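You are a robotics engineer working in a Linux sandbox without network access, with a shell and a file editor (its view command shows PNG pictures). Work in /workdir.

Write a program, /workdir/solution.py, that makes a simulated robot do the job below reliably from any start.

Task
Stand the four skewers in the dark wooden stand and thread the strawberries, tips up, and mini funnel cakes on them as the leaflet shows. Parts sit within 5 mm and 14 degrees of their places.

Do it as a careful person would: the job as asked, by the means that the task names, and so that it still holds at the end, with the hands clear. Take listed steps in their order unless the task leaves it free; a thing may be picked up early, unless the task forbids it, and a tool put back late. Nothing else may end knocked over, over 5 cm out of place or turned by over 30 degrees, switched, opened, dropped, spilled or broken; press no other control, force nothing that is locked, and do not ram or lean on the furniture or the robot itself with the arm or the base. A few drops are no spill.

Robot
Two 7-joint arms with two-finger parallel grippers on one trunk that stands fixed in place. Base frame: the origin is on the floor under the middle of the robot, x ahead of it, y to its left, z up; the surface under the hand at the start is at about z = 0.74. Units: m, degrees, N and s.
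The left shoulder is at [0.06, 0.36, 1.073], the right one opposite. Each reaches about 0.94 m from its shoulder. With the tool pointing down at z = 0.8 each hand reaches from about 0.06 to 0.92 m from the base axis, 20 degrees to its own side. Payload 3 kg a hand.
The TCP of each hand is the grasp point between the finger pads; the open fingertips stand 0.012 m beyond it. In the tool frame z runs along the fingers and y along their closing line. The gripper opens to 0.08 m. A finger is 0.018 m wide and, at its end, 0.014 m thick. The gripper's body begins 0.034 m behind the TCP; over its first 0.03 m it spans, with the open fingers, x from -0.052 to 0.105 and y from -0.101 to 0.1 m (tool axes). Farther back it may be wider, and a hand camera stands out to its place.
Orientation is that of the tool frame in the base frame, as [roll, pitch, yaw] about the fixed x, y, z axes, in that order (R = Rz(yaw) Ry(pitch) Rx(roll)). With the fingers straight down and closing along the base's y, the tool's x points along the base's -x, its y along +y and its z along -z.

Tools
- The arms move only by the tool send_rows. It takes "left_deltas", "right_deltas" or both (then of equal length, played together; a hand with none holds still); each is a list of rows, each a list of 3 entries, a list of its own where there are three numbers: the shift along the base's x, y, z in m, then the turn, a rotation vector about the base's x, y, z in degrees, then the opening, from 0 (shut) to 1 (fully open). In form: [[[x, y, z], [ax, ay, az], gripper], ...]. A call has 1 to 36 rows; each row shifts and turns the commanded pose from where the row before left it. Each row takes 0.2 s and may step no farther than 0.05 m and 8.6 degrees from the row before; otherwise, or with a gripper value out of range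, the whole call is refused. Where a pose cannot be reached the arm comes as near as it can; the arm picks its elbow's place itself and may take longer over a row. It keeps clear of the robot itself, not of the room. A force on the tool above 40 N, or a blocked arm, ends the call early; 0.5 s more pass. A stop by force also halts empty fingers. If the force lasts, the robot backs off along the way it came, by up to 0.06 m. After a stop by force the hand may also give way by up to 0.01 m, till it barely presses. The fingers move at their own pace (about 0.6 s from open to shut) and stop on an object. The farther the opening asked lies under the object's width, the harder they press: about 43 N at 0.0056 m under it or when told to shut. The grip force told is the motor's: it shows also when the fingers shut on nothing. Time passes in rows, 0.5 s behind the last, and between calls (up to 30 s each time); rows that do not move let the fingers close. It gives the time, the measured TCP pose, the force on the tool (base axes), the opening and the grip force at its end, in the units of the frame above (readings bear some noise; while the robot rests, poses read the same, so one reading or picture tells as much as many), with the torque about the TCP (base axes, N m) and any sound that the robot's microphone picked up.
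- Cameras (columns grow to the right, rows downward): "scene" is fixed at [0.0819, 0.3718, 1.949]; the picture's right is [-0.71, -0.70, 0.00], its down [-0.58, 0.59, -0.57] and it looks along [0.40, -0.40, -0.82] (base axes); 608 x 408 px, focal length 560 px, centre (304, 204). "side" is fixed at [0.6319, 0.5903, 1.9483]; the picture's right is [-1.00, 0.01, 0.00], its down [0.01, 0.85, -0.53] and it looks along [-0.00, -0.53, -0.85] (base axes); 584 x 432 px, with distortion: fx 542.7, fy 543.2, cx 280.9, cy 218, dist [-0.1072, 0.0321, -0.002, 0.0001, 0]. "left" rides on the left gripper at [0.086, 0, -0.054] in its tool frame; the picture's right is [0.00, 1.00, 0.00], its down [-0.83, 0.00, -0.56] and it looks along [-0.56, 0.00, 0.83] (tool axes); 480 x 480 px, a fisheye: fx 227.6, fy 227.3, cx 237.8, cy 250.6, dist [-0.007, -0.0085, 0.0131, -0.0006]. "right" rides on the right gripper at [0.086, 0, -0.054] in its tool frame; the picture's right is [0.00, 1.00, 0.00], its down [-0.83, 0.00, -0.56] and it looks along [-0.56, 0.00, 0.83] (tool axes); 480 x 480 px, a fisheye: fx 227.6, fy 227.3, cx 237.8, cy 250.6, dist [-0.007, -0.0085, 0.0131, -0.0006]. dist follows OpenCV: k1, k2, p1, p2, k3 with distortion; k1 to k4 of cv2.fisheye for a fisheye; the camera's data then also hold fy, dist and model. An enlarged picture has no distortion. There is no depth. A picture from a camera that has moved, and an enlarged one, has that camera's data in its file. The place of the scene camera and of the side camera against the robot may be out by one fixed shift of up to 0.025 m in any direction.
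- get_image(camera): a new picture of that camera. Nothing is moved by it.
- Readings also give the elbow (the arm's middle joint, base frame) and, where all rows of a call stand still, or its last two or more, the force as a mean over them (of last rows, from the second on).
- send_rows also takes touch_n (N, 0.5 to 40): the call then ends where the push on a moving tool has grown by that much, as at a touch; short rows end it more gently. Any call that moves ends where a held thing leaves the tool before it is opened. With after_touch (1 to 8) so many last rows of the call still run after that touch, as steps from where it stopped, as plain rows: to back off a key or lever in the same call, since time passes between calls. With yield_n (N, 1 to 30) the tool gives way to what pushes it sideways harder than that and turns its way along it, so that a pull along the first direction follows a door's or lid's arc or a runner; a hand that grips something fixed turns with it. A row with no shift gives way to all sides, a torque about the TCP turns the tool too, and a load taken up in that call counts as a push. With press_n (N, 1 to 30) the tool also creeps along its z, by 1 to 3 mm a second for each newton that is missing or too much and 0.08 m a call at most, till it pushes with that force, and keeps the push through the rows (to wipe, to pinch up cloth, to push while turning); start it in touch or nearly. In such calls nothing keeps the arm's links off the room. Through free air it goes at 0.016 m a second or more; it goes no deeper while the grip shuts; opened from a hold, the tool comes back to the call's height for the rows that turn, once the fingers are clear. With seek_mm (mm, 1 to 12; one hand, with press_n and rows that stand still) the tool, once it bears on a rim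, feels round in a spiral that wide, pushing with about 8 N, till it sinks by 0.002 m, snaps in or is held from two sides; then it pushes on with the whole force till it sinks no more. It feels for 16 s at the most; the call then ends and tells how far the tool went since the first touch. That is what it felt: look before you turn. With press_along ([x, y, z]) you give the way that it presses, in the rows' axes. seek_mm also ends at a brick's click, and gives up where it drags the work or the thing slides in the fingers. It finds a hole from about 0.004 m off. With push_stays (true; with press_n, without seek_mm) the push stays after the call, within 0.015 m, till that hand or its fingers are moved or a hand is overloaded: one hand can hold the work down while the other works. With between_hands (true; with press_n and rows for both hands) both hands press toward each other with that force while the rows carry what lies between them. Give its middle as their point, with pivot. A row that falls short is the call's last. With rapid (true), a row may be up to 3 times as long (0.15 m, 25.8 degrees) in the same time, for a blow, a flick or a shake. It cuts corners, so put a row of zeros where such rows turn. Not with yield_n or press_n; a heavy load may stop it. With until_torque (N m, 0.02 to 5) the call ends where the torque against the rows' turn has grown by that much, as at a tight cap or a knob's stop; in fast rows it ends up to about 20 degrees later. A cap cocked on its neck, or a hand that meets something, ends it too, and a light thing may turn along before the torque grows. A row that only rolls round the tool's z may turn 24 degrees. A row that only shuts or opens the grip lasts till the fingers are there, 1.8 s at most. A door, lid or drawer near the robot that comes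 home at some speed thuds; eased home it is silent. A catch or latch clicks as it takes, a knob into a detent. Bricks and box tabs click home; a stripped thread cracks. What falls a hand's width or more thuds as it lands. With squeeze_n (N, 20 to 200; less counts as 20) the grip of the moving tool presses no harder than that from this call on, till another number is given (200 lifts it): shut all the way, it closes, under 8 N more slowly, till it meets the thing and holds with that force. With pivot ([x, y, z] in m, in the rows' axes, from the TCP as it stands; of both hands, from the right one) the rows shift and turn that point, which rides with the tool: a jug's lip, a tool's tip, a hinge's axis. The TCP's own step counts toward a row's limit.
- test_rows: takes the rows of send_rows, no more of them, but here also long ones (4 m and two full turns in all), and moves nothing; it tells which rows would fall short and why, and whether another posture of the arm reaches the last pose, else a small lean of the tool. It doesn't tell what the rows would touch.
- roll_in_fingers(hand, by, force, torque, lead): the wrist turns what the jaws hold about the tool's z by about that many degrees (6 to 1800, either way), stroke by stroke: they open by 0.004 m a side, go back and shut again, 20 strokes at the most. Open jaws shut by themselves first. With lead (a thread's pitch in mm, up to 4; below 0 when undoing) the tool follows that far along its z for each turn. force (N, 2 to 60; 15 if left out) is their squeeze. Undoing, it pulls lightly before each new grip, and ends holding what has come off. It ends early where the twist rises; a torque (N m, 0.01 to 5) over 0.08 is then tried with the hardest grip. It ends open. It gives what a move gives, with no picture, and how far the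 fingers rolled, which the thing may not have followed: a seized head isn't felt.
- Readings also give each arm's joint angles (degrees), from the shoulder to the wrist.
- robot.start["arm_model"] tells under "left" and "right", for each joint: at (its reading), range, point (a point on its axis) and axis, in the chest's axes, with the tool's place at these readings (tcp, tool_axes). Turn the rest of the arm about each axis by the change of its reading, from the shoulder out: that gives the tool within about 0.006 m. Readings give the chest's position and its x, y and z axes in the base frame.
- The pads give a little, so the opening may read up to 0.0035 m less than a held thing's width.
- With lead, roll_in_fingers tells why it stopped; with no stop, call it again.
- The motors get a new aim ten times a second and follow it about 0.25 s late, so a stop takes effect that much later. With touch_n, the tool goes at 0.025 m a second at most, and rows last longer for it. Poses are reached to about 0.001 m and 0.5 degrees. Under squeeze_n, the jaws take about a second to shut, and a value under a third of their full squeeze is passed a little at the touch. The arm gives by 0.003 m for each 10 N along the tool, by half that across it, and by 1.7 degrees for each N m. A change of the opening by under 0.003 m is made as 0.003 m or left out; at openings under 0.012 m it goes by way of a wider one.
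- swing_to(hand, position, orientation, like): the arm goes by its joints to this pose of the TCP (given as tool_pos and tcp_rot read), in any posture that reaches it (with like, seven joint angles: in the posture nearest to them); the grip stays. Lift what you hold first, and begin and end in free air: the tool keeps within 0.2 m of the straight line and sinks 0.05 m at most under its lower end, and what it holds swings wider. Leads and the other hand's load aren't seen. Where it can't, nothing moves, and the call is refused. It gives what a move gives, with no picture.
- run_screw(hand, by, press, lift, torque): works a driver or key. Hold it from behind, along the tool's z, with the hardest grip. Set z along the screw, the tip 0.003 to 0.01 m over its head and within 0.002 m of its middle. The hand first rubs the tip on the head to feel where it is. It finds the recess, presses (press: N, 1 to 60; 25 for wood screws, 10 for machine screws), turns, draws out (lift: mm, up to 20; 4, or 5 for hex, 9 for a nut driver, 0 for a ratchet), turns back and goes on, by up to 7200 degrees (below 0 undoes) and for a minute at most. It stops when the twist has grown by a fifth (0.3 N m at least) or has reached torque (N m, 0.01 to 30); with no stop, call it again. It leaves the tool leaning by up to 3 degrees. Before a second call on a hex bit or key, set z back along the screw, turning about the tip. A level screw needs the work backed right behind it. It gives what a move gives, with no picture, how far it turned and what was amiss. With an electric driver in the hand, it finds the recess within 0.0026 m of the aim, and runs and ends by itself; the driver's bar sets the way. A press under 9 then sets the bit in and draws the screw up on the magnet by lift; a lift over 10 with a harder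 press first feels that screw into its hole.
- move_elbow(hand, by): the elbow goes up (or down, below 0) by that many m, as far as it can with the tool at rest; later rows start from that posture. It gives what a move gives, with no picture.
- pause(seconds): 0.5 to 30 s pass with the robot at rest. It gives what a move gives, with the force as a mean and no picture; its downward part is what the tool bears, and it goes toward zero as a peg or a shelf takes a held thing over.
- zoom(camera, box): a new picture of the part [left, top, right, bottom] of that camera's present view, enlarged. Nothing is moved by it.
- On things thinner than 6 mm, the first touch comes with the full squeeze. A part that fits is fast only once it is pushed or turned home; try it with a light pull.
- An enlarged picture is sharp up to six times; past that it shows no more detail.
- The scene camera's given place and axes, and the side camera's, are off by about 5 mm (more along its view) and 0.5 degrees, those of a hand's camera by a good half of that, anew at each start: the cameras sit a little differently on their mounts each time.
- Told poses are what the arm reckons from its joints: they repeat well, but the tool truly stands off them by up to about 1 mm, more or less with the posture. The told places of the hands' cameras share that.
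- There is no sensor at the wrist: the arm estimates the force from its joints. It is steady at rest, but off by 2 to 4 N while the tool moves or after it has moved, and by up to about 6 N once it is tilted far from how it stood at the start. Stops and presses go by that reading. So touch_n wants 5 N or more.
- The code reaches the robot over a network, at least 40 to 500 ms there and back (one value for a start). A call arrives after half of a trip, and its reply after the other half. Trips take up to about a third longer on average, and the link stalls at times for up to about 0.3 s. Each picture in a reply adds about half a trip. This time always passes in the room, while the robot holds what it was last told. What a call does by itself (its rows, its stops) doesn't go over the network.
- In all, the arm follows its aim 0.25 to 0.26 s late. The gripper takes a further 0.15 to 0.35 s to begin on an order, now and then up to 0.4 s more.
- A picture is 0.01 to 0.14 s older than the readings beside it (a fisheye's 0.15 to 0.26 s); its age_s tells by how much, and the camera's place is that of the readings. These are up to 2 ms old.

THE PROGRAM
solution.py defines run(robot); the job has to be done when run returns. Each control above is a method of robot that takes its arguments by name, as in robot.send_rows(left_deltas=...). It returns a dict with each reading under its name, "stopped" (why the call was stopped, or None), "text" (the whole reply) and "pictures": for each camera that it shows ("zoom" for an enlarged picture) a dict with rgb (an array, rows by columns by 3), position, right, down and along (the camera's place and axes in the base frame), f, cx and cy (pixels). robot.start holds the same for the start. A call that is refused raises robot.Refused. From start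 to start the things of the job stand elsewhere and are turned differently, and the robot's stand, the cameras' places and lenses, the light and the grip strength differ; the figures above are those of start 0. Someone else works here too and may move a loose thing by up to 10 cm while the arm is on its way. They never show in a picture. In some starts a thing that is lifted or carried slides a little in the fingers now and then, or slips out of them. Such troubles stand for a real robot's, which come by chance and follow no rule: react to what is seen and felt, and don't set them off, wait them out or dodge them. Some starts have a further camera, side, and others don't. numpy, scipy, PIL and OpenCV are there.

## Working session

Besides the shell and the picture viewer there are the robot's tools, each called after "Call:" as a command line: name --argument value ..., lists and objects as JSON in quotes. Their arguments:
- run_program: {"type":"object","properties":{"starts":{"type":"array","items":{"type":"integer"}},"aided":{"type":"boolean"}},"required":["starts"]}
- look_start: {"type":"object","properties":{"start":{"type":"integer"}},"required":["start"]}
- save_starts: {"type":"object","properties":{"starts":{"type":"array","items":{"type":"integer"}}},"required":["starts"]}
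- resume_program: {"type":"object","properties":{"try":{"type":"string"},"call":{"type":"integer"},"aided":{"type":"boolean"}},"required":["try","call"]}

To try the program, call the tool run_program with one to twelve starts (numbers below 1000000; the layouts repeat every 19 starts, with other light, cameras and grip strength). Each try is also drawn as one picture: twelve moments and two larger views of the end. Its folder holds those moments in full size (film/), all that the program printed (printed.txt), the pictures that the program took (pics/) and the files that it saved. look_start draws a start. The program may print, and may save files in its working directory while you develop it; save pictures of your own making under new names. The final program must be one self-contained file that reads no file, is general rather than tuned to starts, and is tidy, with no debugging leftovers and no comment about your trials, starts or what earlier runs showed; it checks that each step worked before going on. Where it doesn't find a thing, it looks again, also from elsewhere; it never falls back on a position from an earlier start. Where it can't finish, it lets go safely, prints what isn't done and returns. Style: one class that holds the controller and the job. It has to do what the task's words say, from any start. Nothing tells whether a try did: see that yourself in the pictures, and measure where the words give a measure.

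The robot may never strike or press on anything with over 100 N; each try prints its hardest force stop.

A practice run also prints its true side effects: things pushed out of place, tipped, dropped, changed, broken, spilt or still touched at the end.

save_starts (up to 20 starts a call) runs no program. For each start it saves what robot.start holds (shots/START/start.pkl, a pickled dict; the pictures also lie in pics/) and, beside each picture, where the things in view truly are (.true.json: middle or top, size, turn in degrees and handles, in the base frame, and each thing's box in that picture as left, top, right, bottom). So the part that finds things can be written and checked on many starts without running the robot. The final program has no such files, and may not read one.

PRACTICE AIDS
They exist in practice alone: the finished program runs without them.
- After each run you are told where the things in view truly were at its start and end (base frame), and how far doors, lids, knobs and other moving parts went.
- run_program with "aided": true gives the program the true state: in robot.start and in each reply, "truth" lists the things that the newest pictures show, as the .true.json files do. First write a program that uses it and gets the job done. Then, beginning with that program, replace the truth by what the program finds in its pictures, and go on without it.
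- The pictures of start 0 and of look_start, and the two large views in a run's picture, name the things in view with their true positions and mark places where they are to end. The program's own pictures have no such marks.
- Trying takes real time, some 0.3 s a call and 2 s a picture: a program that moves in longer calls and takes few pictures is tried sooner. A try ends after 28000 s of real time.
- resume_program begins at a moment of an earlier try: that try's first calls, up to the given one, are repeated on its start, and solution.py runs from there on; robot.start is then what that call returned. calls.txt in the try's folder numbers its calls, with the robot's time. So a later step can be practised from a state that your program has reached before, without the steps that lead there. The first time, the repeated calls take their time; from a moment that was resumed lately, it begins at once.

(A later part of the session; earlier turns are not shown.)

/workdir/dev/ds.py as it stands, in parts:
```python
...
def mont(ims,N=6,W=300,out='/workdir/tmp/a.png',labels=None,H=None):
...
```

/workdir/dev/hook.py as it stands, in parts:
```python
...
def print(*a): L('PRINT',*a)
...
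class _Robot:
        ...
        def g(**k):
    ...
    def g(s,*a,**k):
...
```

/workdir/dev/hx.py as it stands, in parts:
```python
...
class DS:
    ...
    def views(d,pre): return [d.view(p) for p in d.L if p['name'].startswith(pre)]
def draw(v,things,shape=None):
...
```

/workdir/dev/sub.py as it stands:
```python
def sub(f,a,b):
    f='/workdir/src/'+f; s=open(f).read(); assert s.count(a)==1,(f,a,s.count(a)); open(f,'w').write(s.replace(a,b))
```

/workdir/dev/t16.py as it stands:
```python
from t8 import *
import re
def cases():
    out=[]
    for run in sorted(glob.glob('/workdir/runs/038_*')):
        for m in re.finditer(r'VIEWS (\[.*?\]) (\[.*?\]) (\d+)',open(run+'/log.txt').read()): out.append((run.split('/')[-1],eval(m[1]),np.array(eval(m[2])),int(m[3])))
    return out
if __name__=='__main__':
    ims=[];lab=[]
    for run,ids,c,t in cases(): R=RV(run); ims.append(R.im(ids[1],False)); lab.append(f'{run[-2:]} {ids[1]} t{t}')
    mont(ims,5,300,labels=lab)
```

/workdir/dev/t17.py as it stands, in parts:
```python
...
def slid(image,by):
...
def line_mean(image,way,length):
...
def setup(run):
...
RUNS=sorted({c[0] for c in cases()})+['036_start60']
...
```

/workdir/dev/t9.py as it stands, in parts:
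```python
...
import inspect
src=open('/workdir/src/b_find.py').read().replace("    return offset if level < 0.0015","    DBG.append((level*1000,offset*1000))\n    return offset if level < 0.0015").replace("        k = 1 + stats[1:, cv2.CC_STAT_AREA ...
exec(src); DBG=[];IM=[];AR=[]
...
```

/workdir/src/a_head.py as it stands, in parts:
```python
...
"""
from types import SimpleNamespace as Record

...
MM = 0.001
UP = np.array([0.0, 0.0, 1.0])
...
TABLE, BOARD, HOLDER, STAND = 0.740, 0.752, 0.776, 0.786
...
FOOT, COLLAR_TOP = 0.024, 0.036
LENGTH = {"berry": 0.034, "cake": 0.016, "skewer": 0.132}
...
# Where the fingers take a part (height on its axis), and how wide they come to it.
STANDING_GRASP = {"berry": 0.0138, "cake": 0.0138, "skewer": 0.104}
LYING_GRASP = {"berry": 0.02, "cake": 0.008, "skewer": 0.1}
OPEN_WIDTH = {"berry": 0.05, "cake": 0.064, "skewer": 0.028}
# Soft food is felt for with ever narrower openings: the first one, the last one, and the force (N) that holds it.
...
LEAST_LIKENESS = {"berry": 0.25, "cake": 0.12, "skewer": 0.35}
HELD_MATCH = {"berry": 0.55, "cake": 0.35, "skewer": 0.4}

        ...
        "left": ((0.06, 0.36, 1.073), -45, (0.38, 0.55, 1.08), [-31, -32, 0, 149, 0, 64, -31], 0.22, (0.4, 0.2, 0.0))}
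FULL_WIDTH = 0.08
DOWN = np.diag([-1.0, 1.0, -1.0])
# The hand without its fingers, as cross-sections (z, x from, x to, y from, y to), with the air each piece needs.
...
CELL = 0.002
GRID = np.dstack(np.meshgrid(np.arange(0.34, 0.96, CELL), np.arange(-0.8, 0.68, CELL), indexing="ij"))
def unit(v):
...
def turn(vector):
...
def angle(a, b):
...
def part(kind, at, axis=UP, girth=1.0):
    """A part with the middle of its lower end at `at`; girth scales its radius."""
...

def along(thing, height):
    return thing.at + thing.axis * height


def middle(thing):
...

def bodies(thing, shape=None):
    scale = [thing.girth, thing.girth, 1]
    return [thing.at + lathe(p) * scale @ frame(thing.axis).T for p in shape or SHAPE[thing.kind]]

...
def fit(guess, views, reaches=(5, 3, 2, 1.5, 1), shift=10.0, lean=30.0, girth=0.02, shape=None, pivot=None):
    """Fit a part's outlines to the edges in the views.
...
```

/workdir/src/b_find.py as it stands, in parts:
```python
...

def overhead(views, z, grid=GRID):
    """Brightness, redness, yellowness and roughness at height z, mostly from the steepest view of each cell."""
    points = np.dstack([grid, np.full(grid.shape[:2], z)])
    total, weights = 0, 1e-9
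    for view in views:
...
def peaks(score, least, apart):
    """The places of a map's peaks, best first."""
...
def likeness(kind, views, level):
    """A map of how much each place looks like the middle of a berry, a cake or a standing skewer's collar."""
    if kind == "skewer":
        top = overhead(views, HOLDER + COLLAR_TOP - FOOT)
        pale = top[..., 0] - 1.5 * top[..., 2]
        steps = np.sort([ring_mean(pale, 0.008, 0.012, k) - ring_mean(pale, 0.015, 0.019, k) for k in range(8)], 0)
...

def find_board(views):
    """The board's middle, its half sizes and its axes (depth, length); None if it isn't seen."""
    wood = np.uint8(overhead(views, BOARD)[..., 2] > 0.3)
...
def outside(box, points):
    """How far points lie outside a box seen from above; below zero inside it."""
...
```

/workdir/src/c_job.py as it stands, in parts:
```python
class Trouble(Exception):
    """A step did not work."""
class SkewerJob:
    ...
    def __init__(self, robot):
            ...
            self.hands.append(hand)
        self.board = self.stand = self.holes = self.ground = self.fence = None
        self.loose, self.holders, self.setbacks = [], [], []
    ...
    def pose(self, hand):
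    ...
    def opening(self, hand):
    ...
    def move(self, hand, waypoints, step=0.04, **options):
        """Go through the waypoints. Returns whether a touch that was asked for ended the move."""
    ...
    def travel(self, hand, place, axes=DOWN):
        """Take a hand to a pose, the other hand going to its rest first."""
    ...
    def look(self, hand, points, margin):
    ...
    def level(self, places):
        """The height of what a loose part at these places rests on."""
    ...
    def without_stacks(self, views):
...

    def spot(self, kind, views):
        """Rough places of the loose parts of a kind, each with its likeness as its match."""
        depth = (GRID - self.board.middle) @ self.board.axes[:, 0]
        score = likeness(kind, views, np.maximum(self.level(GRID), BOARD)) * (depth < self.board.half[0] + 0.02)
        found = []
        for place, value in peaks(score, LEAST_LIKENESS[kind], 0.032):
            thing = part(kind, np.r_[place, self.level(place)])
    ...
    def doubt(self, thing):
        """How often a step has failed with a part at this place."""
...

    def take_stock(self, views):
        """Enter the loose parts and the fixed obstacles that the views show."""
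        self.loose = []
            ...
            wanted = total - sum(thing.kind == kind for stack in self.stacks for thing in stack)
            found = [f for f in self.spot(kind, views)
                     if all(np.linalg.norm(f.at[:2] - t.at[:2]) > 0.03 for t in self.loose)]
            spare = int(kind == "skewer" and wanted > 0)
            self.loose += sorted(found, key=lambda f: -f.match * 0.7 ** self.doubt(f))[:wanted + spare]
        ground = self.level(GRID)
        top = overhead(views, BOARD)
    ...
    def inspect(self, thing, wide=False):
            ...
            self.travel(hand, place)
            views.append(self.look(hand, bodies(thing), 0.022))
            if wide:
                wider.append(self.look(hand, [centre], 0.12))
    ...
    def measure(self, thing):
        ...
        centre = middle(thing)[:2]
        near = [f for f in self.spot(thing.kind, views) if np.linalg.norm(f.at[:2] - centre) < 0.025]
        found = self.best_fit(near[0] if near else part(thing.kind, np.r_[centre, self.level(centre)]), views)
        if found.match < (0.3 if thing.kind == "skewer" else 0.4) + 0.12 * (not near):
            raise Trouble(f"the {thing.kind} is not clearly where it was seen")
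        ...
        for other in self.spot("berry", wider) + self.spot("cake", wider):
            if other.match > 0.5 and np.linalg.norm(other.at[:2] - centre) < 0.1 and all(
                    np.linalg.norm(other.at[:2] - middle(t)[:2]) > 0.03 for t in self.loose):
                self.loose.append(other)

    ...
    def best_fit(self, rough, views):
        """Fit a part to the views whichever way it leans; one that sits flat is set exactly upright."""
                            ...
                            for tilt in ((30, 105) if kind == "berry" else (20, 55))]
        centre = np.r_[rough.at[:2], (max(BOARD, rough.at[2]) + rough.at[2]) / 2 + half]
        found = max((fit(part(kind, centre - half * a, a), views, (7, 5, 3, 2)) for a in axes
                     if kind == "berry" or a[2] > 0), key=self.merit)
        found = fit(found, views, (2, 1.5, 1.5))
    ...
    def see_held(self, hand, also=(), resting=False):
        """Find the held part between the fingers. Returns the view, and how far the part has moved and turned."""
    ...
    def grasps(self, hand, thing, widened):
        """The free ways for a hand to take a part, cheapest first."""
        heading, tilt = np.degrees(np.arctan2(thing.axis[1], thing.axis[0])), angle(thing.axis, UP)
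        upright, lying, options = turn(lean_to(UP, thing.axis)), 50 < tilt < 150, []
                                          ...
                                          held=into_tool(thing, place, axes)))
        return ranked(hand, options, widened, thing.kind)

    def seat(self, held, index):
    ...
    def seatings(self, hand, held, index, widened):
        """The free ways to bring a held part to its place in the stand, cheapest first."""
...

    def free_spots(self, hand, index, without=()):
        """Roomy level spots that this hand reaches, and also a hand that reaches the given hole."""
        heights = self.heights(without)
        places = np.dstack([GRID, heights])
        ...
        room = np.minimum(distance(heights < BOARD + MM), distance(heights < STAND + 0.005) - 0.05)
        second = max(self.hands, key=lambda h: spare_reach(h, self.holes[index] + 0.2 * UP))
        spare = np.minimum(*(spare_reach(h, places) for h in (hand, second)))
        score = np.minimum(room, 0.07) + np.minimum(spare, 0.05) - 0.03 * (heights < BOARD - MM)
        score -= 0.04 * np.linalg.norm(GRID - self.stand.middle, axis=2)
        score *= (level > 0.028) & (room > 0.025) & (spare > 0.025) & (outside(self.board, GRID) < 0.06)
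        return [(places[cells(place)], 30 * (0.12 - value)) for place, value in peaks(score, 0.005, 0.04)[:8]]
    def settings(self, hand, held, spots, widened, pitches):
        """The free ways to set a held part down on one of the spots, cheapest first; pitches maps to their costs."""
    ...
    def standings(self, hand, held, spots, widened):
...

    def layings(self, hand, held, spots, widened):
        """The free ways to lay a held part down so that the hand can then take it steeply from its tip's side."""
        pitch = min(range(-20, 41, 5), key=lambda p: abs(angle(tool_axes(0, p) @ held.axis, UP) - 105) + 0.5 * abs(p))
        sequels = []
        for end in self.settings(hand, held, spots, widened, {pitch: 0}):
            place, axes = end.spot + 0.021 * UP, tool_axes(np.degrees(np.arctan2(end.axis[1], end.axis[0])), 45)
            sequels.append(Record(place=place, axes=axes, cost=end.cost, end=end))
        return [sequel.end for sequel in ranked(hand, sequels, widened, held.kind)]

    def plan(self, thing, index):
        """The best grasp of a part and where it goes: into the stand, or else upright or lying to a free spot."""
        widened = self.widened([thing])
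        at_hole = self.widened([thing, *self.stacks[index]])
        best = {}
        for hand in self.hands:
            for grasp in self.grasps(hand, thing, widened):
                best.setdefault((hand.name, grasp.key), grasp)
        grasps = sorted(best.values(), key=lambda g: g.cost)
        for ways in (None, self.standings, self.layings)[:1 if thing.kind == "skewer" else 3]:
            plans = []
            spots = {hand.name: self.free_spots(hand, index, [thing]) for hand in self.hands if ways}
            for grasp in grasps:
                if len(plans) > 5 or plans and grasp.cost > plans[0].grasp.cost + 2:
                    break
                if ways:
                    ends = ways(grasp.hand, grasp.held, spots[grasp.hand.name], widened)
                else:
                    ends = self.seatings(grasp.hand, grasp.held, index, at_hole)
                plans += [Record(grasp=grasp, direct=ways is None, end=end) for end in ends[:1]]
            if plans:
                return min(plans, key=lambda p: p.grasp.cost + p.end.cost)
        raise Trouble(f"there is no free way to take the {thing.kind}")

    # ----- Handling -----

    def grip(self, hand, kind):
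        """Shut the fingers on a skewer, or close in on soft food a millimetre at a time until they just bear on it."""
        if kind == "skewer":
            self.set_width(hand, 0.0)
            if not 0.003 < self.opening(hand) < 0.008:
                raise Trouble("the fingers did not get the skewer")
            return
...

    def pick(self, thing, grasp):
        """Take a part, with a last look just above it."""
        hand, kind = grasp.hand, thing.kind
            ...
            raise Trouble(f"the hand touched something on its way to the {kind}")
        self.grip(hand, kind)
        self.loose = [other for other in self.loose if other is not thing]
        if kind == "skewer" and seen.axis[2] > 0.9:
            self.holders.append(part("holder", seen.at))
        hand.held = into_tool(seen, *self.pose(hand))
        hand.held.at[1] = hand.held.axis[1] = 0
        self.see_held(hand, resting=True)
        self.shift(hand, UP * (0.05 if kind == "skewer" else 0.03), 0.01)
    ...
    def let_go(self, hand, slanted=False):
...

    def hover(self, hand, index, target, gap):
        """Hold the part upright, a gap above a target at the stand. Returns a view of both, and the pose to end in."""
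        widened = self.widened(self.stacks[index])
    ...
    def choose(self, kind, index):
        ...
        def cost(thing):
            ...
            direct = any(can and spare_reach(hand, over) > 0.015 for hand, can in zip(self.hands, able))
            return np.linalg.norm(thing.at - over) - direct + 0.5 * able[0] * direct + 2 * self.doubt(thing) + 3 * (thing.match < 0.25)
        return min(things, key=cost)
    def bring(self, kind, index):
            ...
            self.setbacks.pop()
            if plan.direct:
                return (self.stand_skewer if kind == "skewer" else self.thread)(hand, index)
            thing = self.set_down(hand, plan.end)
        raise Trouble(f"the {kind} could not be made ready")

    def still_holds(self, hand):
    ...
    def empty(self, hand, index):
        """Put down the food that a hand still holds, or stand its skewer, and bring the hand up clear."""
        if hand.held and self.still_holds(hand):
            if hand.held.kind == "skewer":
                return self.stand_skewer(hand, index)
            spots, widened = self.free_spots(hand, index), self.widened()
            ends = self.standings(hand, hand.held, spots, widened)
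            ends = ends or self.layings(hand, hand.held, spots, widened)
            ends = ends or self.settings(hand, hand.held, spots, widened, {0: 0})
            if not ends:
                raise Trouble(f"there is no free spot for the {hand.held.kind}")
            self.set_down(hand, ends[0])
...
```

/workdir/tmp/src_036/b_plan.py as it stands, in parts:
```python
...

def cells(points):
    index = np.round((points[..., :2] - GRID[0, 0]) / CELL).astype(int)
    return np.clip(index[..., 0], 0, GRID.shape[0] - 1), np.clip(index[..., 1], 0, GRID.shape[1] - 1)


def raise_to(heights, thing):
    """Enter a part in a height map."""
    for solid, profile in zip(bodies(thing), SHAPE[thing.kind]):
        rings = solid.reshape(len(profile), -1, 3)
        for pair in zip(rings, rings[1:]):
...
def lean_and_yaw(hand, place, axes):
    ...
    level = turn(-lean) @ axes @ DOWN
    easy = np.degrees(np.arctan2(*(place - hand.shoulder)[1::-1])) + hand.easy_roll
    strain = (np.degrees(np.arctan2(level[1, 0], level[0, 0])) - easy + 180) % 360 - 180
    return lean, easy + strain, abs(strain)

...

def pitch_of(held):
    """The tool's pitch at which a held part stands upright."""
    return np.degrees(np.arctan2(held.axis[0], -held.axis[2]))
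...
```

```bash
cd /workdir/dev; cat > t19.py <<'E'
from t17 import *
def lying_likeness(views,allowed):
    top=overhead(views,BOARD+0.011); wood=(top[...,2]>0.2)&(top[...,1]<0.6)&allowed; im=np.ascontiguousarray(top[...,[0,2]])
    def ridge(way,length,off):
        c=line_mean(im,way,length); a=off*np.array([-way[1],way[0]])
        return np.clip(np.minimum(c-slid(c,a),c-slid(c,-a)).max(2)/0.11,0,1)*wood
    S=[]
    for y in range(0,180,4):
        w=turn([0,0,y])[:2,:2]; shaft=line_mean(ridge(w[:,0],0.012,0.006),w[:,0],0.08)
        c=ridge(w[:,1],0.006,0.011); a,b=slid(c,0.009*w[:,1]),slid(c,-0.009*w[:,1]); c=0.7*np.minimum(a,b)+0.3*np.maximum(a,b)
        for k in (1,-1): S.append(slid(shaft,k*0.019*w[:,0])*np.sqrt(slid(c,-k*0.036*w[:,0])))
    S=np.array(S); a=S.argmax(0); return S.max(0),a//2*4+a%2*180
def lying_fit(rough,views):
    centre=middle(rough); eye=min(views,key=lambda v:np.linalg.norm(v.at-centre)).at; way=rough.axis
    G=[]
    for rise in (0,0.016,0.034):
        for slope in (-0.35,-0.12,0.12,0.4):
            ends=centre+np.outer([-0.066,0.066],way); z=centre[2]+rise+np.array([-0.066,0.066])*slope
            ends+=(eye-ends)*((z-ends[:,2])/(eye[2]-ends[:,2]))[:,None]; ax=unit(ends[1]-ends[0])
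            G.append(fit(part('skewer',ends.mean(0)-0.066*ax,ax),views,(7,5,3,2),girth=0.001))
    line=max(G,key=lambda f:f.match)
    G=[fit(part('skewer',middle(line)+ax*(s*MM-0.066),ax),views,(4,3,2,1.5,1),girth=0.001) for ax in (line.axis,-line.axis) for s in range(-12,13,6)]
    return max(G,key=lambda f:f.match),sorted(round(g.match,2) for g in G)[::-1][:6]
if __name__=='__main__':
  ims=[];lab=[]
  for run,ids,c,t in cases():
    R,j,V,T=setup(run); ok=np.abs(outside(j.board,GRID)+0.005)>0.009
    C=j.without_stacks([R.v(i) for i in ids]); t0=time.time(); sc,hd=lying_likeness(C,ok)
    p,v=[x for x in peaks(sc,0.1,0.06) if np.linalg.norm(x[0]-c[:2])<0.04][0]; way=turn([0,0,hd[cells(p)]])[:,0]
    f,alt=lying_fit(part('skewer',np.r_[p,BOARD+0.011]-0.066*way,way),C)
    print(run[-2:],'like %.2f'%v,'match %.2f'%f.match,alt,'err',(middle(f)-c)*1000,'tilt %.1f/%d'%(angle(f.axis,UP),t),'%.1fs'%(time.time()-t0))
    ims.append(draw(C[1],[f])); lab.append(run[-2:])
  mont(ims,5,300,labels=lab)
E
python3 t19.py | sed 's/np.float64//g'
```

```text
57 like 0.94 match 0.43 [(0.43), (0.41), (0.36), (0.33), (0.28), (0.28)] err [-0.2 -0.9  1.2] tilt 96.8/97 2.6s
57 like 0.93 match 0.45 [(0.45), (0.38), (0.35), (0.35), (0.33), (0.33)] err [ 0.3  0.7 -2.2] tilt 95.9/97 2.6s
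65 like 0.95 match 0.60 [(0.6), (0.51), (0.5), (0.48), (0.44), (0.44)] err [-0.8 -1.4 -0.6] tilt 72.4/73 2.5s
65 like 0.88 match 0.65 [(0.65), (0.48), (0.46), (0.43), (0.41), (0.38)] err [ 0.4 -0.6 -0.9] tilt 98.0/97 2.5s
66 like 0.75 match 0.60 [(0.6), (0.48), (0.46), (0.43), (0.38), (0.38)] err [ 0.4  0.7 -0.2] tilt 97.1/97 2.6s
66 like 0.88 match 0.65 [(0.65), (0.53), (0.52), (0.5), (0.45), (0.39)] err [ 0.8 -0.2 -0.6] tilt 96.6/97 2.5s
67 like 0.76 match 0.59 [(0.59), (0.48), (0.44), (0.41), (0.36), (0.36)] err [-0.4 -1.3 -0.6] tilt 97.2/97 2.5s
68 like 0.96 match 0.59 [(0.59), (0.43), (0.43), (0.39), (0.34), (0.32)] err [ 0.9 -0.8 -1.4] tilt 97.7/97 2.6s
69 like 0.92 match 0.61 [(0.61), (0.54), (0.48), (0.46), (0.43), (0.38)] err [ 0.3  0.  -2. ] tilt 96.8/97 2.5s
70 like 1.00 match 0.56 [(0.56), (0.4), (0.4), (0.39), (0.36), (0.34)] err [1.4 0.  0.2] tilt 96.1/97 2.4s
70 like 0.73 match 0.44 [(0.44), (0.33), (0.3), (0.28), (0.27), (0.24)] err [ 1.3 -0.4 -0.5] tilt 96.8/97 2.5s
72 like 0.96 match 0.56 [(0.56), (0.45), (0.44), (0.43), (0.38), (0.36)] err [ 0.8  0.1 -1.1] tilt 95.5/97 2.6s
72 like 0.98 match 0.50 [(0.5), (0.36), (0.35), (0.32), (0.28), (0.28)] err [ 1.7  1.6 -2.9] tilt 99.1/97 2.6s
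```

```bash
cd /workdir; cp -r src tmp/src_038; cd dev; python3 - <<'E'
from sub import sub
sub('a_head.py','''STANDING_GRASP = {"berry": 0.0138, "cake": 0.0138, "skewer": 0.104}
LYING_GRASP = {"berry": 0.02, "cake": 0.008, "skewer": 0.1}
''','''STANDING_GRASP = {"berry": 0.0138, "cake": 0.0138, "skewer": 0.104}
LYING_GRASPS = {"berry": (0.02,), "cake": (0.008,), "skewer": (0.054, 0.064, 0.074, 0.084)}
''')
sub('a_head.py','''FULL_WIDTH = 0.08
''','''MEETING = np.array([0.5, 0.0, 1.0])  # where the left hand passes a skewer to the right one
FULL_WIDTH = 0.08
''')
sub('a_head.py','''def bodies(thing, shape=None):
''','''def lies(thing):
    return 45 < angle(thing.axis, UP) < 150


def bodies(thing, shape=None):
''')
sub('b_find.py','''    """A map of how much each place looks like the middle of a berry, a cake or a standing skewer's collar."""
    if kind == "skewer":
        top = overhead(views, HOLDER + COLLAR_TOP - FOOT)
''','''    """A map of how much each place looks like the middle of a berry, a cake or a standing skewer's collar."""
    if kind == "skewer":
        top = overhead(views, level + COLLAR_TOP)
''')
sub('b_find.py','''def find_board(views):
''','''def slid(image, by):
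    """A map that holds in each cell the value from so much farther on."""
    return cv2.warpAffine(image, np.float32([[1, 0, -by[1] / CELL], [0, 1, -by[0] / CELL]]), image.shape[1::-1])


def line_mean(image, way, length):
    """The mean of a map over a line through each cell."""
    n = int(length / CELL / 2) + 1
    offsets = np.moveaxis(np.mgrid[-n:n + 1, -n:n + 1], 0, 2)
    kernel = np.clip(1 - np.abs(offsets @ [-way[1], way[0]]), 0, 1) * (np.abs(offsets @ way) < length / CELL / 2)
    return cv2.filter2D(image, -1, np.float32(kernel / kernel.sum()))


def lying_skewers(views, allowed):
    """Rough poses of lying skewers: a shaft and a collar across it, both paler or yellower than what is beside them."""
    z = BOARD + 0.011
    top = overhead(views, z)
    wood, tone = (top[..., 2] > 0.2) & (top[..., 1] < 0.6) & allowed, top[..., ::2].copy()

    def ridge(way, length, aside):
        line = line_mean(tone, way, length)
        return np.clip(np.minimum(line - slid(line, aside), line - slid(line, -aside)).max(2) / 0.11, 0, 1) * wood

    scores, ways = [], []
    for heading in range(0, 180, 4):
        way, across = turn([0, 0, heading])[:2, :2].T
        shaft = line_mean(ridge(way, 0.012, 0.006 * across), way, 0.08)
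        bar = ridge(across, 0.006, 0.011 * way)
        rims = slid(bar, 0.009 * across), slid(bar, -0.009 * across)
        collar = np.sqrt(0.7 * np.minimum(*rims) + 0.3 * np.maximum(*rims))
        for tipward in (way, -way):
            scores.append(slid(shaft, 0.019 * tipward) * slid(collar, -0.036 * tipward))
            ways.append(np.r_[tipward, 0])
    best, found = np.argmax(scores, axis=0), []
    for place, value in peaks(np.max(scores, axis=0), LEAST_LIKENESS["skewer"], 0.06):
        found.append(centred("skewer", np.r_[place, z], ways[best[cells(place)]]))
        found[-1].match = value
    return found


def fit_lying_skewer(rough, views):
    """Fit a skewer that lies or leans: first the height and slope of its line, then its place along that."""
    eye = min(views, key=lambda v: np.linalg.norm(v.at - middle(rough))).at
    ends = np.array([rough.at, along(rough, LENGTH["skewer"])])
    lines = []
    for rise in (-0.003, 0.016, 0.034):
        for climb in (-0.023, -0.008, 0.008, 0.026):
            foot, tip = ends + (eye - ends) * np.array([[rise - climb], [rise + climb]]) / (eye[2] - rough.at[2])
            lines.append(fit(centred("skewer", (foot + tip) / 2, tip - foot), views, (7, 5, 3, 2), girth=0.001))
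    line = max(lines, key=lambda f: f.match)
    return max((fit(centred("skewer", middle(line) + slide * MM * axis, axis), views, (4, 3, 2, 1.5, 1), girth=0.001)
                for axis in (line.axis, -line.axis) for slide in range(-16, 17, 4)), key=lambda f: f.match)


def find_board(views):
''')
sub('a_head.py','''def along(thing, height):
''','''def centred(kind, centre, axis):
    return part(kind, centre - unit(axis) * LENGTH[kind] / 2, axis)


def along(thing, height):
''')
sub('b_plan.py','''def cells(points):
    index = np.round((points[..., :2] - GRID[0, 0]) / CELL).astype(int)
    return np.clip(index[..., 0], 0, GRID.shape[0] - 1), np.clip(index[..., 1], 0, GRID.shape[1] - 1)


''','')
sub('b_find.py','''def overhead(views, z, grid=GRID):
    """Brightness, redness, yellowness and roughness at height z, mostly from the steepest view of each cell."""
    points = np.dstack([grid, np.full(grid.shape[:2], z)])
''','''def cells(points):
    index = np.round((points[..., :2] - GRID[0, 0]) / CELL).astype(int)
    return np.clip(index[..., 0], 0, GRID.shape[0] - 1), np.clip(index[..., 1], 0, GRID.shape[1] - 1)


def overhead(views, z):
    """Brightness, redness, yellowness and roughness at height z, mostly from the steepest view of each cell."""
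    points = np.dstack([GRID, np.full(GRID.shape[:2], z)])
''')
E
grep -n "HOLDER\|LYING_GRASP" ../src/*.py
```

```text
../src/a_head.py:21:TABLE, BOARD, HOLDER, STAND = 0.740, 0.752, 0.776, 0.786
../src/a_head.py:36:LYING_GRASPS = {"berry": (0.02,), "cake": (0.008,), "skewer": (0.054, 0.064, 0.074, 0.084)}
../src/c_job.py:357:        centre = along(thing, (LYING_GRASP if lying else STANDING_GRASP)[thing.kind])
```

```bash
cd /workdir/dev; python3 - <<'E'
from sub import sub
sub('a_head.py','TABLE, BOARD, HOLDER, STAND = 0.740, 0.752, 0.776, 0.786','TABLE, BOARD, STAND = 0.740, 0.752, 0.786')
sub('a_head.py','from types import','from itertools import product\nfrom types import')
J='c_job.py'
sub(J,'''    def spot(self, kind, views):
        """Rough places of the loose parts of a kind, each with its likeness as its match."""
        depth = (GRID - self.board.middle) @ self.board.axes[:, 0]
        score = likeness(kind, views, np.maximum(self.level(GRID), BOARD)) * (depth < self.board.half[0] + 0.02)
        found = []
''','''    def spot(self, kind, views, lying=False):
        """Rough places of the loose parts of a kind, each with its likeness as its match."""
        in_front = (GRID - self.board.middle) @ self.board.axes[:, 0] < self.board.half[0] + 0.02
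        if kind == "skewer" and lying:
            return lying_skewers(views, in_front & (np.abs(outside(self.board, GRID) + 0.005) > 0.009))
        score = likeness(kind, views, np.maximum(self.level(GRID), TABLE if kind == "skewer" else BOARD)) * in_front
        found = []
''')
sub(J,'''            found = [f for f in self.spot(kind, views)
                     if all(np.linalg.norm(f.at[:2] - t.at[:2]) > 0.03 for t in self.loose)]
            spare = int(kind == "skewer" and wanted > 0)
            self.loose += sorted(found, key=lambda f: -f.match * 0.7 ** self.doubt(f))[:wanted + spare]
''','''            found = [f for f in self.spot(kind, views) if self.is_new(f)]
            if kind == "skewer" and sum(f.match > SURE for f in found) < wanted:
                for thing in self.spot(kind, views, lying=True):
                    thing.match *= SURE
                    found.append(thing)
            most = len(self.loose) + wanted + (kind == "skewer" and wanted > 0)
            for thing in sorted(found, key=lambda f: -f.match * 0.7 ** self.doubt(f)):
                if len(self.loose) < most and self.is_new(thing):
                    self.loose.append(thing)
''')
sub(J,'''    def take_stock(self, views):
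''','''    def is_new(self, thing):
        """Whether no loose part is entered at this one's place."""
        return all(np.linalg.norm((middle(thing) - middle(other))[:2]) > (0.045 if thing.kind == other.kind == "skewer" else 0.03)
                   for other in self.loose)

    def take_stock(self, views):
''')
sub('a_head.py','''HELD_MATCH = {''','''SURE = 0.3  # a skewer that is less like a standing one may be something else
HELD_MATCH = {''')
sub(J,'''            views.append(self.look(hand, bodies(thing), 0.022))
''','''            views.append(self.look(hand, bodies(thing), 0.04 if fallen(thing) else 0.022))
''')
sub('a_head.py','''def lies(thing):
    return 45 < angle(thing.axis, UP) < 150
''','''def lies(thing):
    return 50 < angle(thing.axis, UP) < 150


def fallen(thing):
    return thing.kind == "skewer" and lies(thing)
''')
sub(J,'''        near = [f for f in self.spot(thing.kind, views) if np.linalg.norm(f.at[:2] - centre) < 0.025]
        found = self.best_fit(near[0] if near else part(thing.kind, np.r_[centre, self.level(centre)]), views)
''','''        near = [f for f in self.spot(thing.kind, views, lies(thing))
                if np.linalg.norm(middle(f)[:2] - centre) < (0.05 if fallen(thing) else 0.025)]
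        found = self.best_fit(near[0] if near else thing, views)
''')
sub(J,'''            if other.match > 0.5 and np.linalg.norm(other.at[:2] - centre) < 0.1 and all(
                    np.linalg.norm(other.at[:2] - middle(t)[:2]) > 0.03 for t in self.loose):
''','''            if other.match > 0.5 and np.linalg.norm(other.at[:2] - centre) < 0.1 and self.is_new(other):
''')
sub(J,'''        if kind == "skewer":
            return fit(rough, views, (3, 2, 1.5, 1)''','''        if fallen(rough):
            return fit_lying_skewer(rough, views)
        if kind == "skewer":
            return fit(rough, views, (3, 2, 1.5, 1)''')
sub(J,'''        centre = np.r_[rough.at[:2], (max(BOARD, rough.at[2]) + rough.at[2]) / 2 + half]
        found = max((fit(part(kind, centre - half * a, a), views, (7, 5, 3, 2)) for a in axes
''','''        level = self.level(middle(rough))
        centre = np.r_[middle(rough)[:2], (max(BOARD, level) + level) / 2 + half]
        found = max((fit(centred(kind, centre, a), views, (7, 5, 3, 2)) for a in axes
''')
s=open('../src/c_job.py').read(); a=s.index('        heading, tilt = np.degrees(np.arctan2(thing.axis[1]'); b=s.index('        return ranked(hand, options, widened, thing.kind)\n')
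sub(J,s[a:b],'''        heading, upright = np.degrees(np.arctan2(thing.axis[1], thing.axis[0])), turn(lean_to(UP, thing.axis))
        if not lies(thing):
            ways = product([STANDING_GRASP[thing.kind]], range(-180, 180, 10), range(0, 360, 10))
        else:
            pitches = [p for p in range(-180, 180, 5) if abs(abs(p) - 95) <= 25 or not fallen(thing)]
            ways = product(LYING_GRASPS[thing.kind], pitches, (-14, -7, 0, 7, 14, 166, 173, 180, 187, 194))
        options = []
        for height, pitch, spin in ways:
            axes = upright @ tool_axes(heading + spin, pitch)
            if axes[2, 2] > -0.3:
                continue
            for back in range(0, 9 if fallen(thing) else 11 if lies(thing) else 5, 2):
                place = along(thing, height) - back * MM * axes[:, 2]
                cost = 0.03 * abs(abs(pitch) - 95 * fallen(thing)) + 0.35 * back + 2 * abs(axes[2, 1])
                options.append(Record(hand=hand, place=place, axes=axes, key=(height, pitch, back), cost=cost,
                                      held=into_tool(thing, place, axes)))
''')
sub(J,'''    def free_spots(self, hand, index, without=()):
        """Roomy level spots that this hand reaches, and also a hand that reaches the given hole."""
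''','''    def free_spots(self, hand, kind, index, without=()):
        """Roomy level spots that this hand reaches, and also the hand that is to take the part on from there."""
''')
sub(J,'''        second = max(self.hands, key=lambda h: spare_reach(h, self.holes[index] + 0.2 * UP))
''','''        second, size = max(self.hands, key=lambda h: spare_reach(h, self.holes[index] + 0.2 * UP)), 0.028
        if kind == "skewer":
            second, size = self.left, 0.072
''')
sub(J,'''(level > 0.028) & (room > 0.025) & (spare > 0.025) & (outside(self.board, GRID) < 0.06)''','''(level > size) & (room > 0.025) & (spare > 0.025) & (outside(self.board, GRID) < size + 0.032)''')
sub(J,'''        self.board = self.stand =''','''        self.right, self.left = self.hands
        self.board = self.stand =''')
s=open('../src/c_job.py').read(); a=s.index('    def layings('); b=s.index('    # ----- Handling')
sub(J,s[a:b],'''    def layings(self, hand, held, spots, widened):
        """The free ways to lay a held part down so that it can be taken anew.

        Food is then taken steeply from its tip's side; a skewer is taken by the left hand, to be handed over.
        """
        second, tilt, slant = (self.left, 97, 0) if held.kind == "skewer" else (hand, 105, 45)
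        pitch = min(range(-20, 41, 5), key=lambda p: abs(angle(tool_axes(0, p) @ held.axis, UP) - tilt) + 0.5 * abs(p))
        sequels = []
        for end in self.settings(hand, held, spots, widened, {pitch: 0}):
            axes = tool_axes(np.degrees(np.arctan2(end.axis[1], end.axis[0])), slant)
            sequels.append(Record(place=end.spot + 0.021 * UP, axes=axes, cost=end.cost, end=end))
        return [sequel.end for sequel in ranked(second, sequels, widened, held.kind)]

    def handings(self, hand, held):
        """The way to hand a skewer over, if the left hand has it near its collar with the tip away from the camera."""
        able = hand is self.left and -111 < pitch_of(held) < -79 and -held.at @ held.axis < 0.07
        return [Record(cost=0)] * bool(able)

    def plan(self, thing, index):
        """The best grasp of a part and where it goes: to the stand, or else upright or lying to a free spot."""
        widened = self.widened([thing])
        at_hole = self.widened([thing, *self.stacks[index]])
        best = {}
        for hand in self.hands:
            for grasp in self.grasps(hand, thing, widened):
                best.setdefault((hand.name, grasp.key), grasp)
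        grasps = sorted(best.values(), key=lambda g: g.cost)
        detours = [self.standings] * (thing.kind != "skewer") + [self.layings]
        for ways in [None] + detours:
            plans = []
            spots = {hand.name: self.free_spots(hand, thing.kind, index, [thing]) for hand in self.hands if ways}
            for grasp in grasps:
                if len(plans) > 5 or plans and grasp.cost > plans[0].grasp.cost + 2:
                    break
                if ways:
                    ends = ways(grasp.hand, grasp.held, spots[grasp.hand.name], widened)
                elif fallen(thing):
                    ends = self.handings(grasp.hand, grasp.held)
                else:
                    ends = self.seatings(grasp.hand, grasp.held, index, at_hole)
                plans += [Record(grasp=grasp, direct=ways is None, end=end) for end in ends[:1]]
            if plans:
                return min(plans, key=lambda p: p.grasp.cost + p.end.cost)
        raise Trouble(f"there is no free way to take the {thing.kind}")

''')
sub(J,'''    def hover(self, hand, index, target, gap):
''','''    def hand_over(self):
        """Pass the skewer that the left hand holds crosswise to the right hand, which takes it along its shaft."""
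        giver, taker = self.left, self.right
        self.travel(giver, MEETING, tool_axes(-90, pitch_of(giver.held) + 45))
        self.see_held(giver)
        skewer = out_of_tool(giver.held, *self.pose(giver))
        place, axes = along(skewer, STANDING_GRASP["skewer"]), turn(lean_to(UP, skewer.axis)) @ tool_axes(90)
        taker.width = OPEN_WIDTH["skewer"]
        self.move(taker, [(place + 0.06 * skewer.axis, axes)])
        try:
            if self.move(taker, [(place + hand_lag, axes)], 0.004, touch_n=8):
                raise Trouble("the right hand touched something on its way to the skewer")
            self.grip(taker, "skewer")
        except Trouble:
            self.let_go(taker, slanted=True)
            raise
        self.hold(taker, skewer)
        self.let_go(giver, slanted=True)
        self.see_held(taker)

    def hover(self, hand, index, target, gap):
'''.replace('place + hand_lag','place'))
sub(J,'''        hand.held = into_tool(seen, *self.pose(hand))
        hand.held.at[1] = hand.held.axis[1] = 0
''','''        self.hold(hand, seen)
''')
sub(J,'''    def pick(self, thing, grasp):
''','''    def hold(self, hand, thing):
        """Enter a part as held; the fingers have drawn it to their middle."""
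        held = into_tool(thing, *self.pose(hand))
        hand.held = part(held.kind, held.at * [1, 0, 1], held.axis * [1, 0, 1], held.girth)

    def pick(self, thing, grasp):
''')
sub(J,'''            if plan.direct:
                return (self''','''            if plan.direct:
                if fallen(thing):
                    self.hand_over()
                    hand = self.right
                return (self''')
sub(J,'''        """Put down the food that a hand still holds, or stand its skewer, and bring the hand up clear."""
        if hand.held and self.still_holds(hand):
            if hand.held.kind == "skewer":
                return self.stand_skewer(hand, index)
            spots, widened = self.free_spots(hand, index), self.widened()
            ends = self.standings(hand, hand.held, spots, widened)
''','''        """Put down what a hand still holds, or stand its skewer if it can, and bring the hand up clear."""
        if hand.held and self.still_holds(hand):
            kind = hand.held.kind
            if kind == "skewer" and abs(pitch_of(hand.held)) < 60:
                return self.stand_skewer(hand, index)
            spots, widened = self.free_spots(hand, kind, index), self.widened()
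            ends = kind != "skewer" and self.standings(hand, hand.held, spots, widened)
''')
sub(J,'''no free spot for the {hand.held.kind}")''','''no free spot for the {kind}")''')
sub(J,'''3 * (thing.match < 0.25)''','''3 * (kind == "skewer" and thing.match <= SURE)''')
E
cat > t20.py <<'E'
from t17 import *
for run in RUNS:
    R,j,V,T=setup(run); j.take_stock(V)
    for y in (1.5,0.5,-0.5,-1.5): j.holders.append(part('holder',np.r_[j.holes.mean(0)[:2]+[-0.14,y*0.07],BOARD]))
    sk=[t for t in j.loose if t.kind=='skewer']; print(run[-2:],[('L' if lies(t) else 'S')+'%.2f/%.0f'%(t.match,1000*min(np.linalg.norm(middle(t)[:2]-x['centre'][:2]) for x in T)) for t in sk])
    for r,ids,c,t in cases():
        if r!=run: continue
        th=min(sk,key=lambda t:np.linalg.norm(middle(t)-c)); C=j.without_stacks([R.v(i) for i in ids])
        near=[f for f in j.spot('skewer',C,True) if np.linalg.norm((middle(f)-middle(th))[:2])<0.05]; vars(th).update(vars(j.best_fit(near[0],C)))
        keep=j.loose; st_=j.stacks
        for mode in ('now','last'):
            if mode=='last': j.loose=[t for t in keep if t.kind!='skewer' or t is th]; j.stacks=[[part('skewer',j.holes[i]-FOOT*UP)] for i in range(3)]+[[]]
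            t0=time.time()
            try: p=j.plan(th,3); o=f"{p.grasp.hand.name} {p.grasp.key} c{p.grasp.cost:.1f} "+('hand' if p.direct else f'lay {p.end.spot*1000} {p.end.axis*10}')
            except Trouble: o='NONE'
            print('   ',mode,(middle(th)-j.holes.mean(0))*1000,'h%.0f'%np.degrees(np.arctan2(th.axis[1],th.axis[0])),o,'%.0fs'%(time.time()-t0),flush=True)
        j.loose=keep; j.stacks=st_
E
python3 t20.py
```

```text
57 ['L0.29/4', 'L0.28/2', 'S0.26/340']
    now [-96.4  41.8 -25.2] h117 NONE 1s
    last [-96.4  41.8 -25.2] h117 left (0.054, 85, 6) c8.5 lay [678. 150. 752.] [ 8.6  5.  -0.9] 2s
    now [-106.8  -27.2  -25.9] h86 NONE 1s
    last [-106.8  -27.2  -25.9] h86 NONE 1s
65 ['L0.28/6', 'L0.27/2', 'L0.16/68']
    now [-68.8 -92.4  -9.6] h-41 right (0.054, -75, 4) c3.5 lay [ 422. -170.  740.] [ 7.  -7.  -0.9] 2s
    last [-68.8 -92.4  -9.6] h-41 right (0.054, 90, 2) c4.0 lay [418.  68. 740.] [ -0.  -10.   -0.9] 2s
    now [-119.6  -36.6  -24.9] h84 NONE 1s
    last [-119.6  -36.6  -24.9] h84 NONE 1s
66 ['L0.24/5', 'L0.23/6', 'L0.15/121']
    now [-143.6  -11.3  -25.2] h163 NONE 1s
    last [-143.6  -11.3  -25.2] h163 NONE 1s
    now [ -74.2 -190.2  -24.6] h-117 right (0.054, 95, 4) c1.4 lay [680.  58. 752.] [ -0.  -10.   -0.9] 2s
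    last [ -74.2 -190.2  -24.6] h-117 right (0.054, 95, 4) c1.4 lay [680.  58. 752.] [ -0.  -10.   -0.9] 2s
67 ['S0.59/1', 'L0.22/6', 'L0.18/75']
    now [-144.4  -55.3  -25.6] h-170 NONE 1s
    last [-144.4  -55.3  -25.6] h-170 right (0.084, 95, 8) c8.9 lay [608. 148. 752.] [ 2.6 -9.6 -0.9] 2s
68 ['S0.45/2', 'L0.29/4', 'L0.13/143']
    now [-107.1   31.2  -25.4] h127 left (0.054, -95, 4) c3.5 hand 1s
    last [-107.1   31.2  -25.4] h127 left (0.054, -95, 4) c3.5 hand 1s
69 ['S1.33/0', 'L0.16/49', 'L0.14/5']
    now [ -55.6 -161.1  -26.1] h-45 NONE 1s
    last [ -55.6 -161.1  -26.1] h-45 NONE 1s
70 ['L0.30/2', 'L0.24/6', 'L0.13/66']
    now [-56.6  41.  -23.8] h93 NONE 1s
    last [-56.6  41.  -23.8] h93 NONE 1s
    now [-99.7 -29.4 -24.5] h54 left (0.064, -95, 4) c9.4 hand 1s
    last [-99.7 -29.4 -24.5] h54 left (0.064, -95, 4) c9.4 hand 1s
72 ['L0.28/3', 'L0.28/3', 'L0.15/161']
    now [-82.2  42.1 -25.1] h108 NONE 1s
    last [-82.2  42.1 -25.1] h108 NONE 1s
    now [-128.2 -195.4  -27. ] h-93 right (0.074, 100, 8) c5.5 lay [424. -28. 740.] [-0.  -9.8 -1.7] 1s
    last [-128.2 -195.4  -27. ] h-93 right (0.074, 100, 8) c5.5 lay [424. -28. 740.] [-0.  -9.8 -1.7] 1s
60 ['S0.65/2', 'S0.61/1', 'L0.25/9', 'S0.14/299']
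```

```bash
cd /workdir/dev; python3 - <<'E'
from sub import sub
J='c_job.py'
s=open('../src/c_job.py').read(); a=s.index('        heading, upright = np.degrees('); b=s.index('        return ranked(hand, options, widened, thing.kind)\n')
sub(J,s[a:b],'''        options = []
        for height, axes, backs, cost, key in holds(thing):
            for back in backs if axes[2, 2] < -0.3 else ():
                place = along(thing, height) - back * MM * axes[:, 2]
                options.append(Record(hand=hand, place=place, axes=axes, key=(height, key, back),
                                      cost=cost + 0.35 * (back - backs[0]) + 2 * abs(axes[2, 1]),
                                      held=into_tool(thing, place, axes)))
''')
sub('b_plan.py','''def pitch_of(held):
''','''def holds(thing):
    """The ways the fingers fit a part.

    Each is a height on its axis, the tool's axes, how far short of the axis the TCP may stay (mm), a cost
    and the tool's pitch.
    """
    kind, heading, upright = thing.kind, heading_of(thing.axis), turn(lean_to(UP, thing.axis))
    if not lies(thing):
        return [(STANDING_GRASP[kind], upright @ tool_axes(heading + spin, pitch), (0, 2, 4), 0.03 * abs(pitch), pitch)
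                for pitch, spin in product(range(-180, 180, 10), range(0, 360, 10))]
    best, leeway, backs = (95, 25, range(0, 9, 2)) if kind == "skewer" else (0, 180, range(0, 11, 2))
    pitches = [pitch for pitch in range(-180, 180, 5) if abs(abs(pitch) - best) <= leeway]
    ways = [(height, upright @ tool_axes(heading + spin + roll, pitch), backs, 0.03 * abs(abs(pitch) - best), pitch)
            for height, pitch, spin, roll in product(LYING_GRASPS[kind], pitches, (0, 180), range(-14, 15, 7))]
    if kind in ENDWISE_GRASP:
        (height, backs), sloped = ENDWISE_GRASP[kind], turn(lean_to(thing.axis * [1, 1, 0], thing.axis))
        ways += [(height, sloped @ tool_axes(heading + spin, pitch), backs, 6, pitch)
                 for pitch, spin in product(range(-48, 49, 8), (-90, 90))]
    return ways


def heading_of(way):
    return np.degrees(np.arctan2(way[1], way[0]))


def endwise(held):
    """Whether a held part's axis lies along the closing line."""
    return abs(held.axis[1]) > 0.7


def pitch_of(held):
''')
sub('b_plan.py','''    easy = np.degrees(np.arctan2(*(place - hand.shoulder)[1::-1])) + hand.easy_roll
    strain = (np.degrees(np.arctan2(level[1, 0], level[0, 0])) - easy + 180) % 360 - 180
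''','''    easy = heading_of(place - hand.shoulder) + hand.easy_roll
    strain = (heading_of(level[:, 0]) - easy + 180) % 360 - 180
''')
sub(J,'tool_axes(np.degrees(np.arctan2(end.axis[1], end.axis[0])), slant)','tool_axes(heading_of(end.axis), slant)')
sub('a_head.py','''OPEN_WIDTH = {''','''# A lying part may also be taken by its ends, a skewer by its collar's faces; the TCP then stays so many mm above.
ENDWISE_GRASP = {"berry": (0.017, (6, 8, 10, 12)), "skewer": (0.03, (18, 19))}
OPEN_WIDTH = {''')
sub(J,'''                if ways:
                    ends = ways(''','''                if endwise(grasp.held) and ways != self.layings:
                    continue
                if ways:
                    ends = ways(''')
sub(J,'''        hand.held = part(held.kind, held.at * [1, 0, 1], held.axis * [1, 0, 1], held.girth)
''','''        if endwise(held):
            held.at[1] -= along(held, ENDWISE_GRASP[held.kind][0])[1]
        else:
            held = part(held.kind, held.at * [1, 0, 1], held.axis * [1, 0, 1], held.girth)
        hand.held = held
''')
sub(J,'''            if not 0.003 < self.opening(hand) < 0.008:
''','''            if not -0.003 < self.opening(hand) - thickness < 0.002:
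''')
sub(J,'''    def grip(self, hand, kind):
''','''    def grip(self, hand, kind, thickness=0.006):
''')
sub(J,'''        self.grip(hand, kind)
''','''        self.grip(hand, kind, COLLAR_TOP - FOOT if endwise(grasp.held) else 0.006)
''')
sub(J,'''            if kind == "skewer" and abs(pitch_of(hand.held)) < 60:
''','''            if kind == "skewer" and hand.held.axis[2] < -0.5:
''')
sub(J,'''            ends = kind != "skewer" and self.standings(''','''            ends = kind != "skewer" and not endwise(hand.held) and self.standings(''')
E
python3 t20.py | grep -v "^[0-9]"
```

```text
    now [-96.4  41.8 -25.2] h117 right (0.03, 0, 18) c6.5 lay [620. 134. 752.] [ 2.6 -9.7  0. ] 2s
    last [-96.4  41.8 -25.2] h117 right (0.03, 0, 18) c6.5 lay [620. 134. 752.] [ 2.6 -9.7  0. ] 2s
    now [-106.8  -27.2  -25.9] h86 right (0.03, 0, 18) c7.3 lay [620. 134. 752.] [ 2.6 -9.7  0. ] 2s
    last [-106.8  -27.2  -25.9] h86 right (0.03, 0, 18) c7.3 lay [620. 134. 752.] [ 2.6 -9.7  0. ] 2s
    now [-68.8 -92.4  -9.6] h-41 right (0.054, -75, 4) c3.5 lay [ 422. -170.  740.] [ 7.  -7.  -0.9] 2s
    last [-68.8 -92.4  -9.6] h-41 right (0.054, 90, 2) c4.0 lay [418.  68. 740.] [ -0.  -10.   -0.9] 2s
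    now [-119.6  -36.6  -24.9] h84 right (0.03, 24, 19) c13.0 lay [ 422. -130.  740.] [-8.7 -5.   0. ] 1s
    last [-119.6  -36.6  -24.9] h84 NONE 1s
    now [-143.6  -11.3  -25.2] h163 NONE 1s
    last [-143.6  -11.3  -25.2] h163 NONE 1s
    now [ -74.2 -190.2  -24.6] h-117 right (0.054, 95, 4) c1.4 lay [680.  58. 752.] [ -0.  -10.   -0.9] 1s
    last [ -74.2 -190.2  -24.6] h-117 right (0.054, 95, 4) c1.4 lay [680.  58. 752.] [ -0.  -10.   -0.9] 2s
    now [-144.4  -55.3  -25.6] h-170 NONE 1s
    last [-144.4  -55.3  -25.6] h-170 right (0.084, 95, 8) c8.9 lay [608. 148. 752.] [ 2.6 -9.6 -0.9] 2s
    now [-107.1   31.2  -25.4] h127 left (0.054, -95, 4) c3.5 hand 1s
    last [-107.1   31.2  -25.4] h127 left (0.054, -95, 4) c3.5 hand 1s
    now [ -55.6 -161.1  -26.1] h-45 right (0.03, 0, 18) c7.3 lay [626.  54. 752.] [ 7.1 -7.1  0. ] 2s
    last [ -55.6 -161.1  -26.1] h-45 right (0.03, 0, 18) c7.3 lay [626.  54. 752.] [ 7.1 -7.1  0. ] 2s
    now [-56.6  41.  -23.8] h93 left (0.03, -16, 19) c13.1 lay [708.  68. 752.] [ 8.7 -5.   0. ] 1s
    last [-56.6  41.  -23.8] h93 left (0.03, -24, 18) c9.6 lay [708.  68. 752.] [ 8.7 -5.  -0. ] 1s
    now [-99.7 -29.4 -24.5] h54 left (0.064, -95, 4) c9.4 hand 1s
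    last [-99.7 -29.4 -24.5] h54 left (0.064, -95, 4) c9.4 hand 1s
    now [-82.2  42.1 -25.1] h108 left (0.03, 32, 18) c7.3 lay [714. 326. 752.] [ -0. -10.  -0.] 2s
    last [-82.2  42.1 -25.1] h108 left (0.03, 32, 18) c7.3 lay [714. 326. 752.] [ -0. -10.  -0.] 2s
    now [-128.2 -195.4  -27. ] h-93 right (0.074, 100, 8) c5.5 lay [424. -28. 740.] [-0.  -9.8 -1.7] 2s
    last [-128.2 -195.4  -27. ] h-93 right (0.074, 100, 8) c5.5 lay [424. -28. 740.] [-0.  -9.8 -1.7] 2s
```

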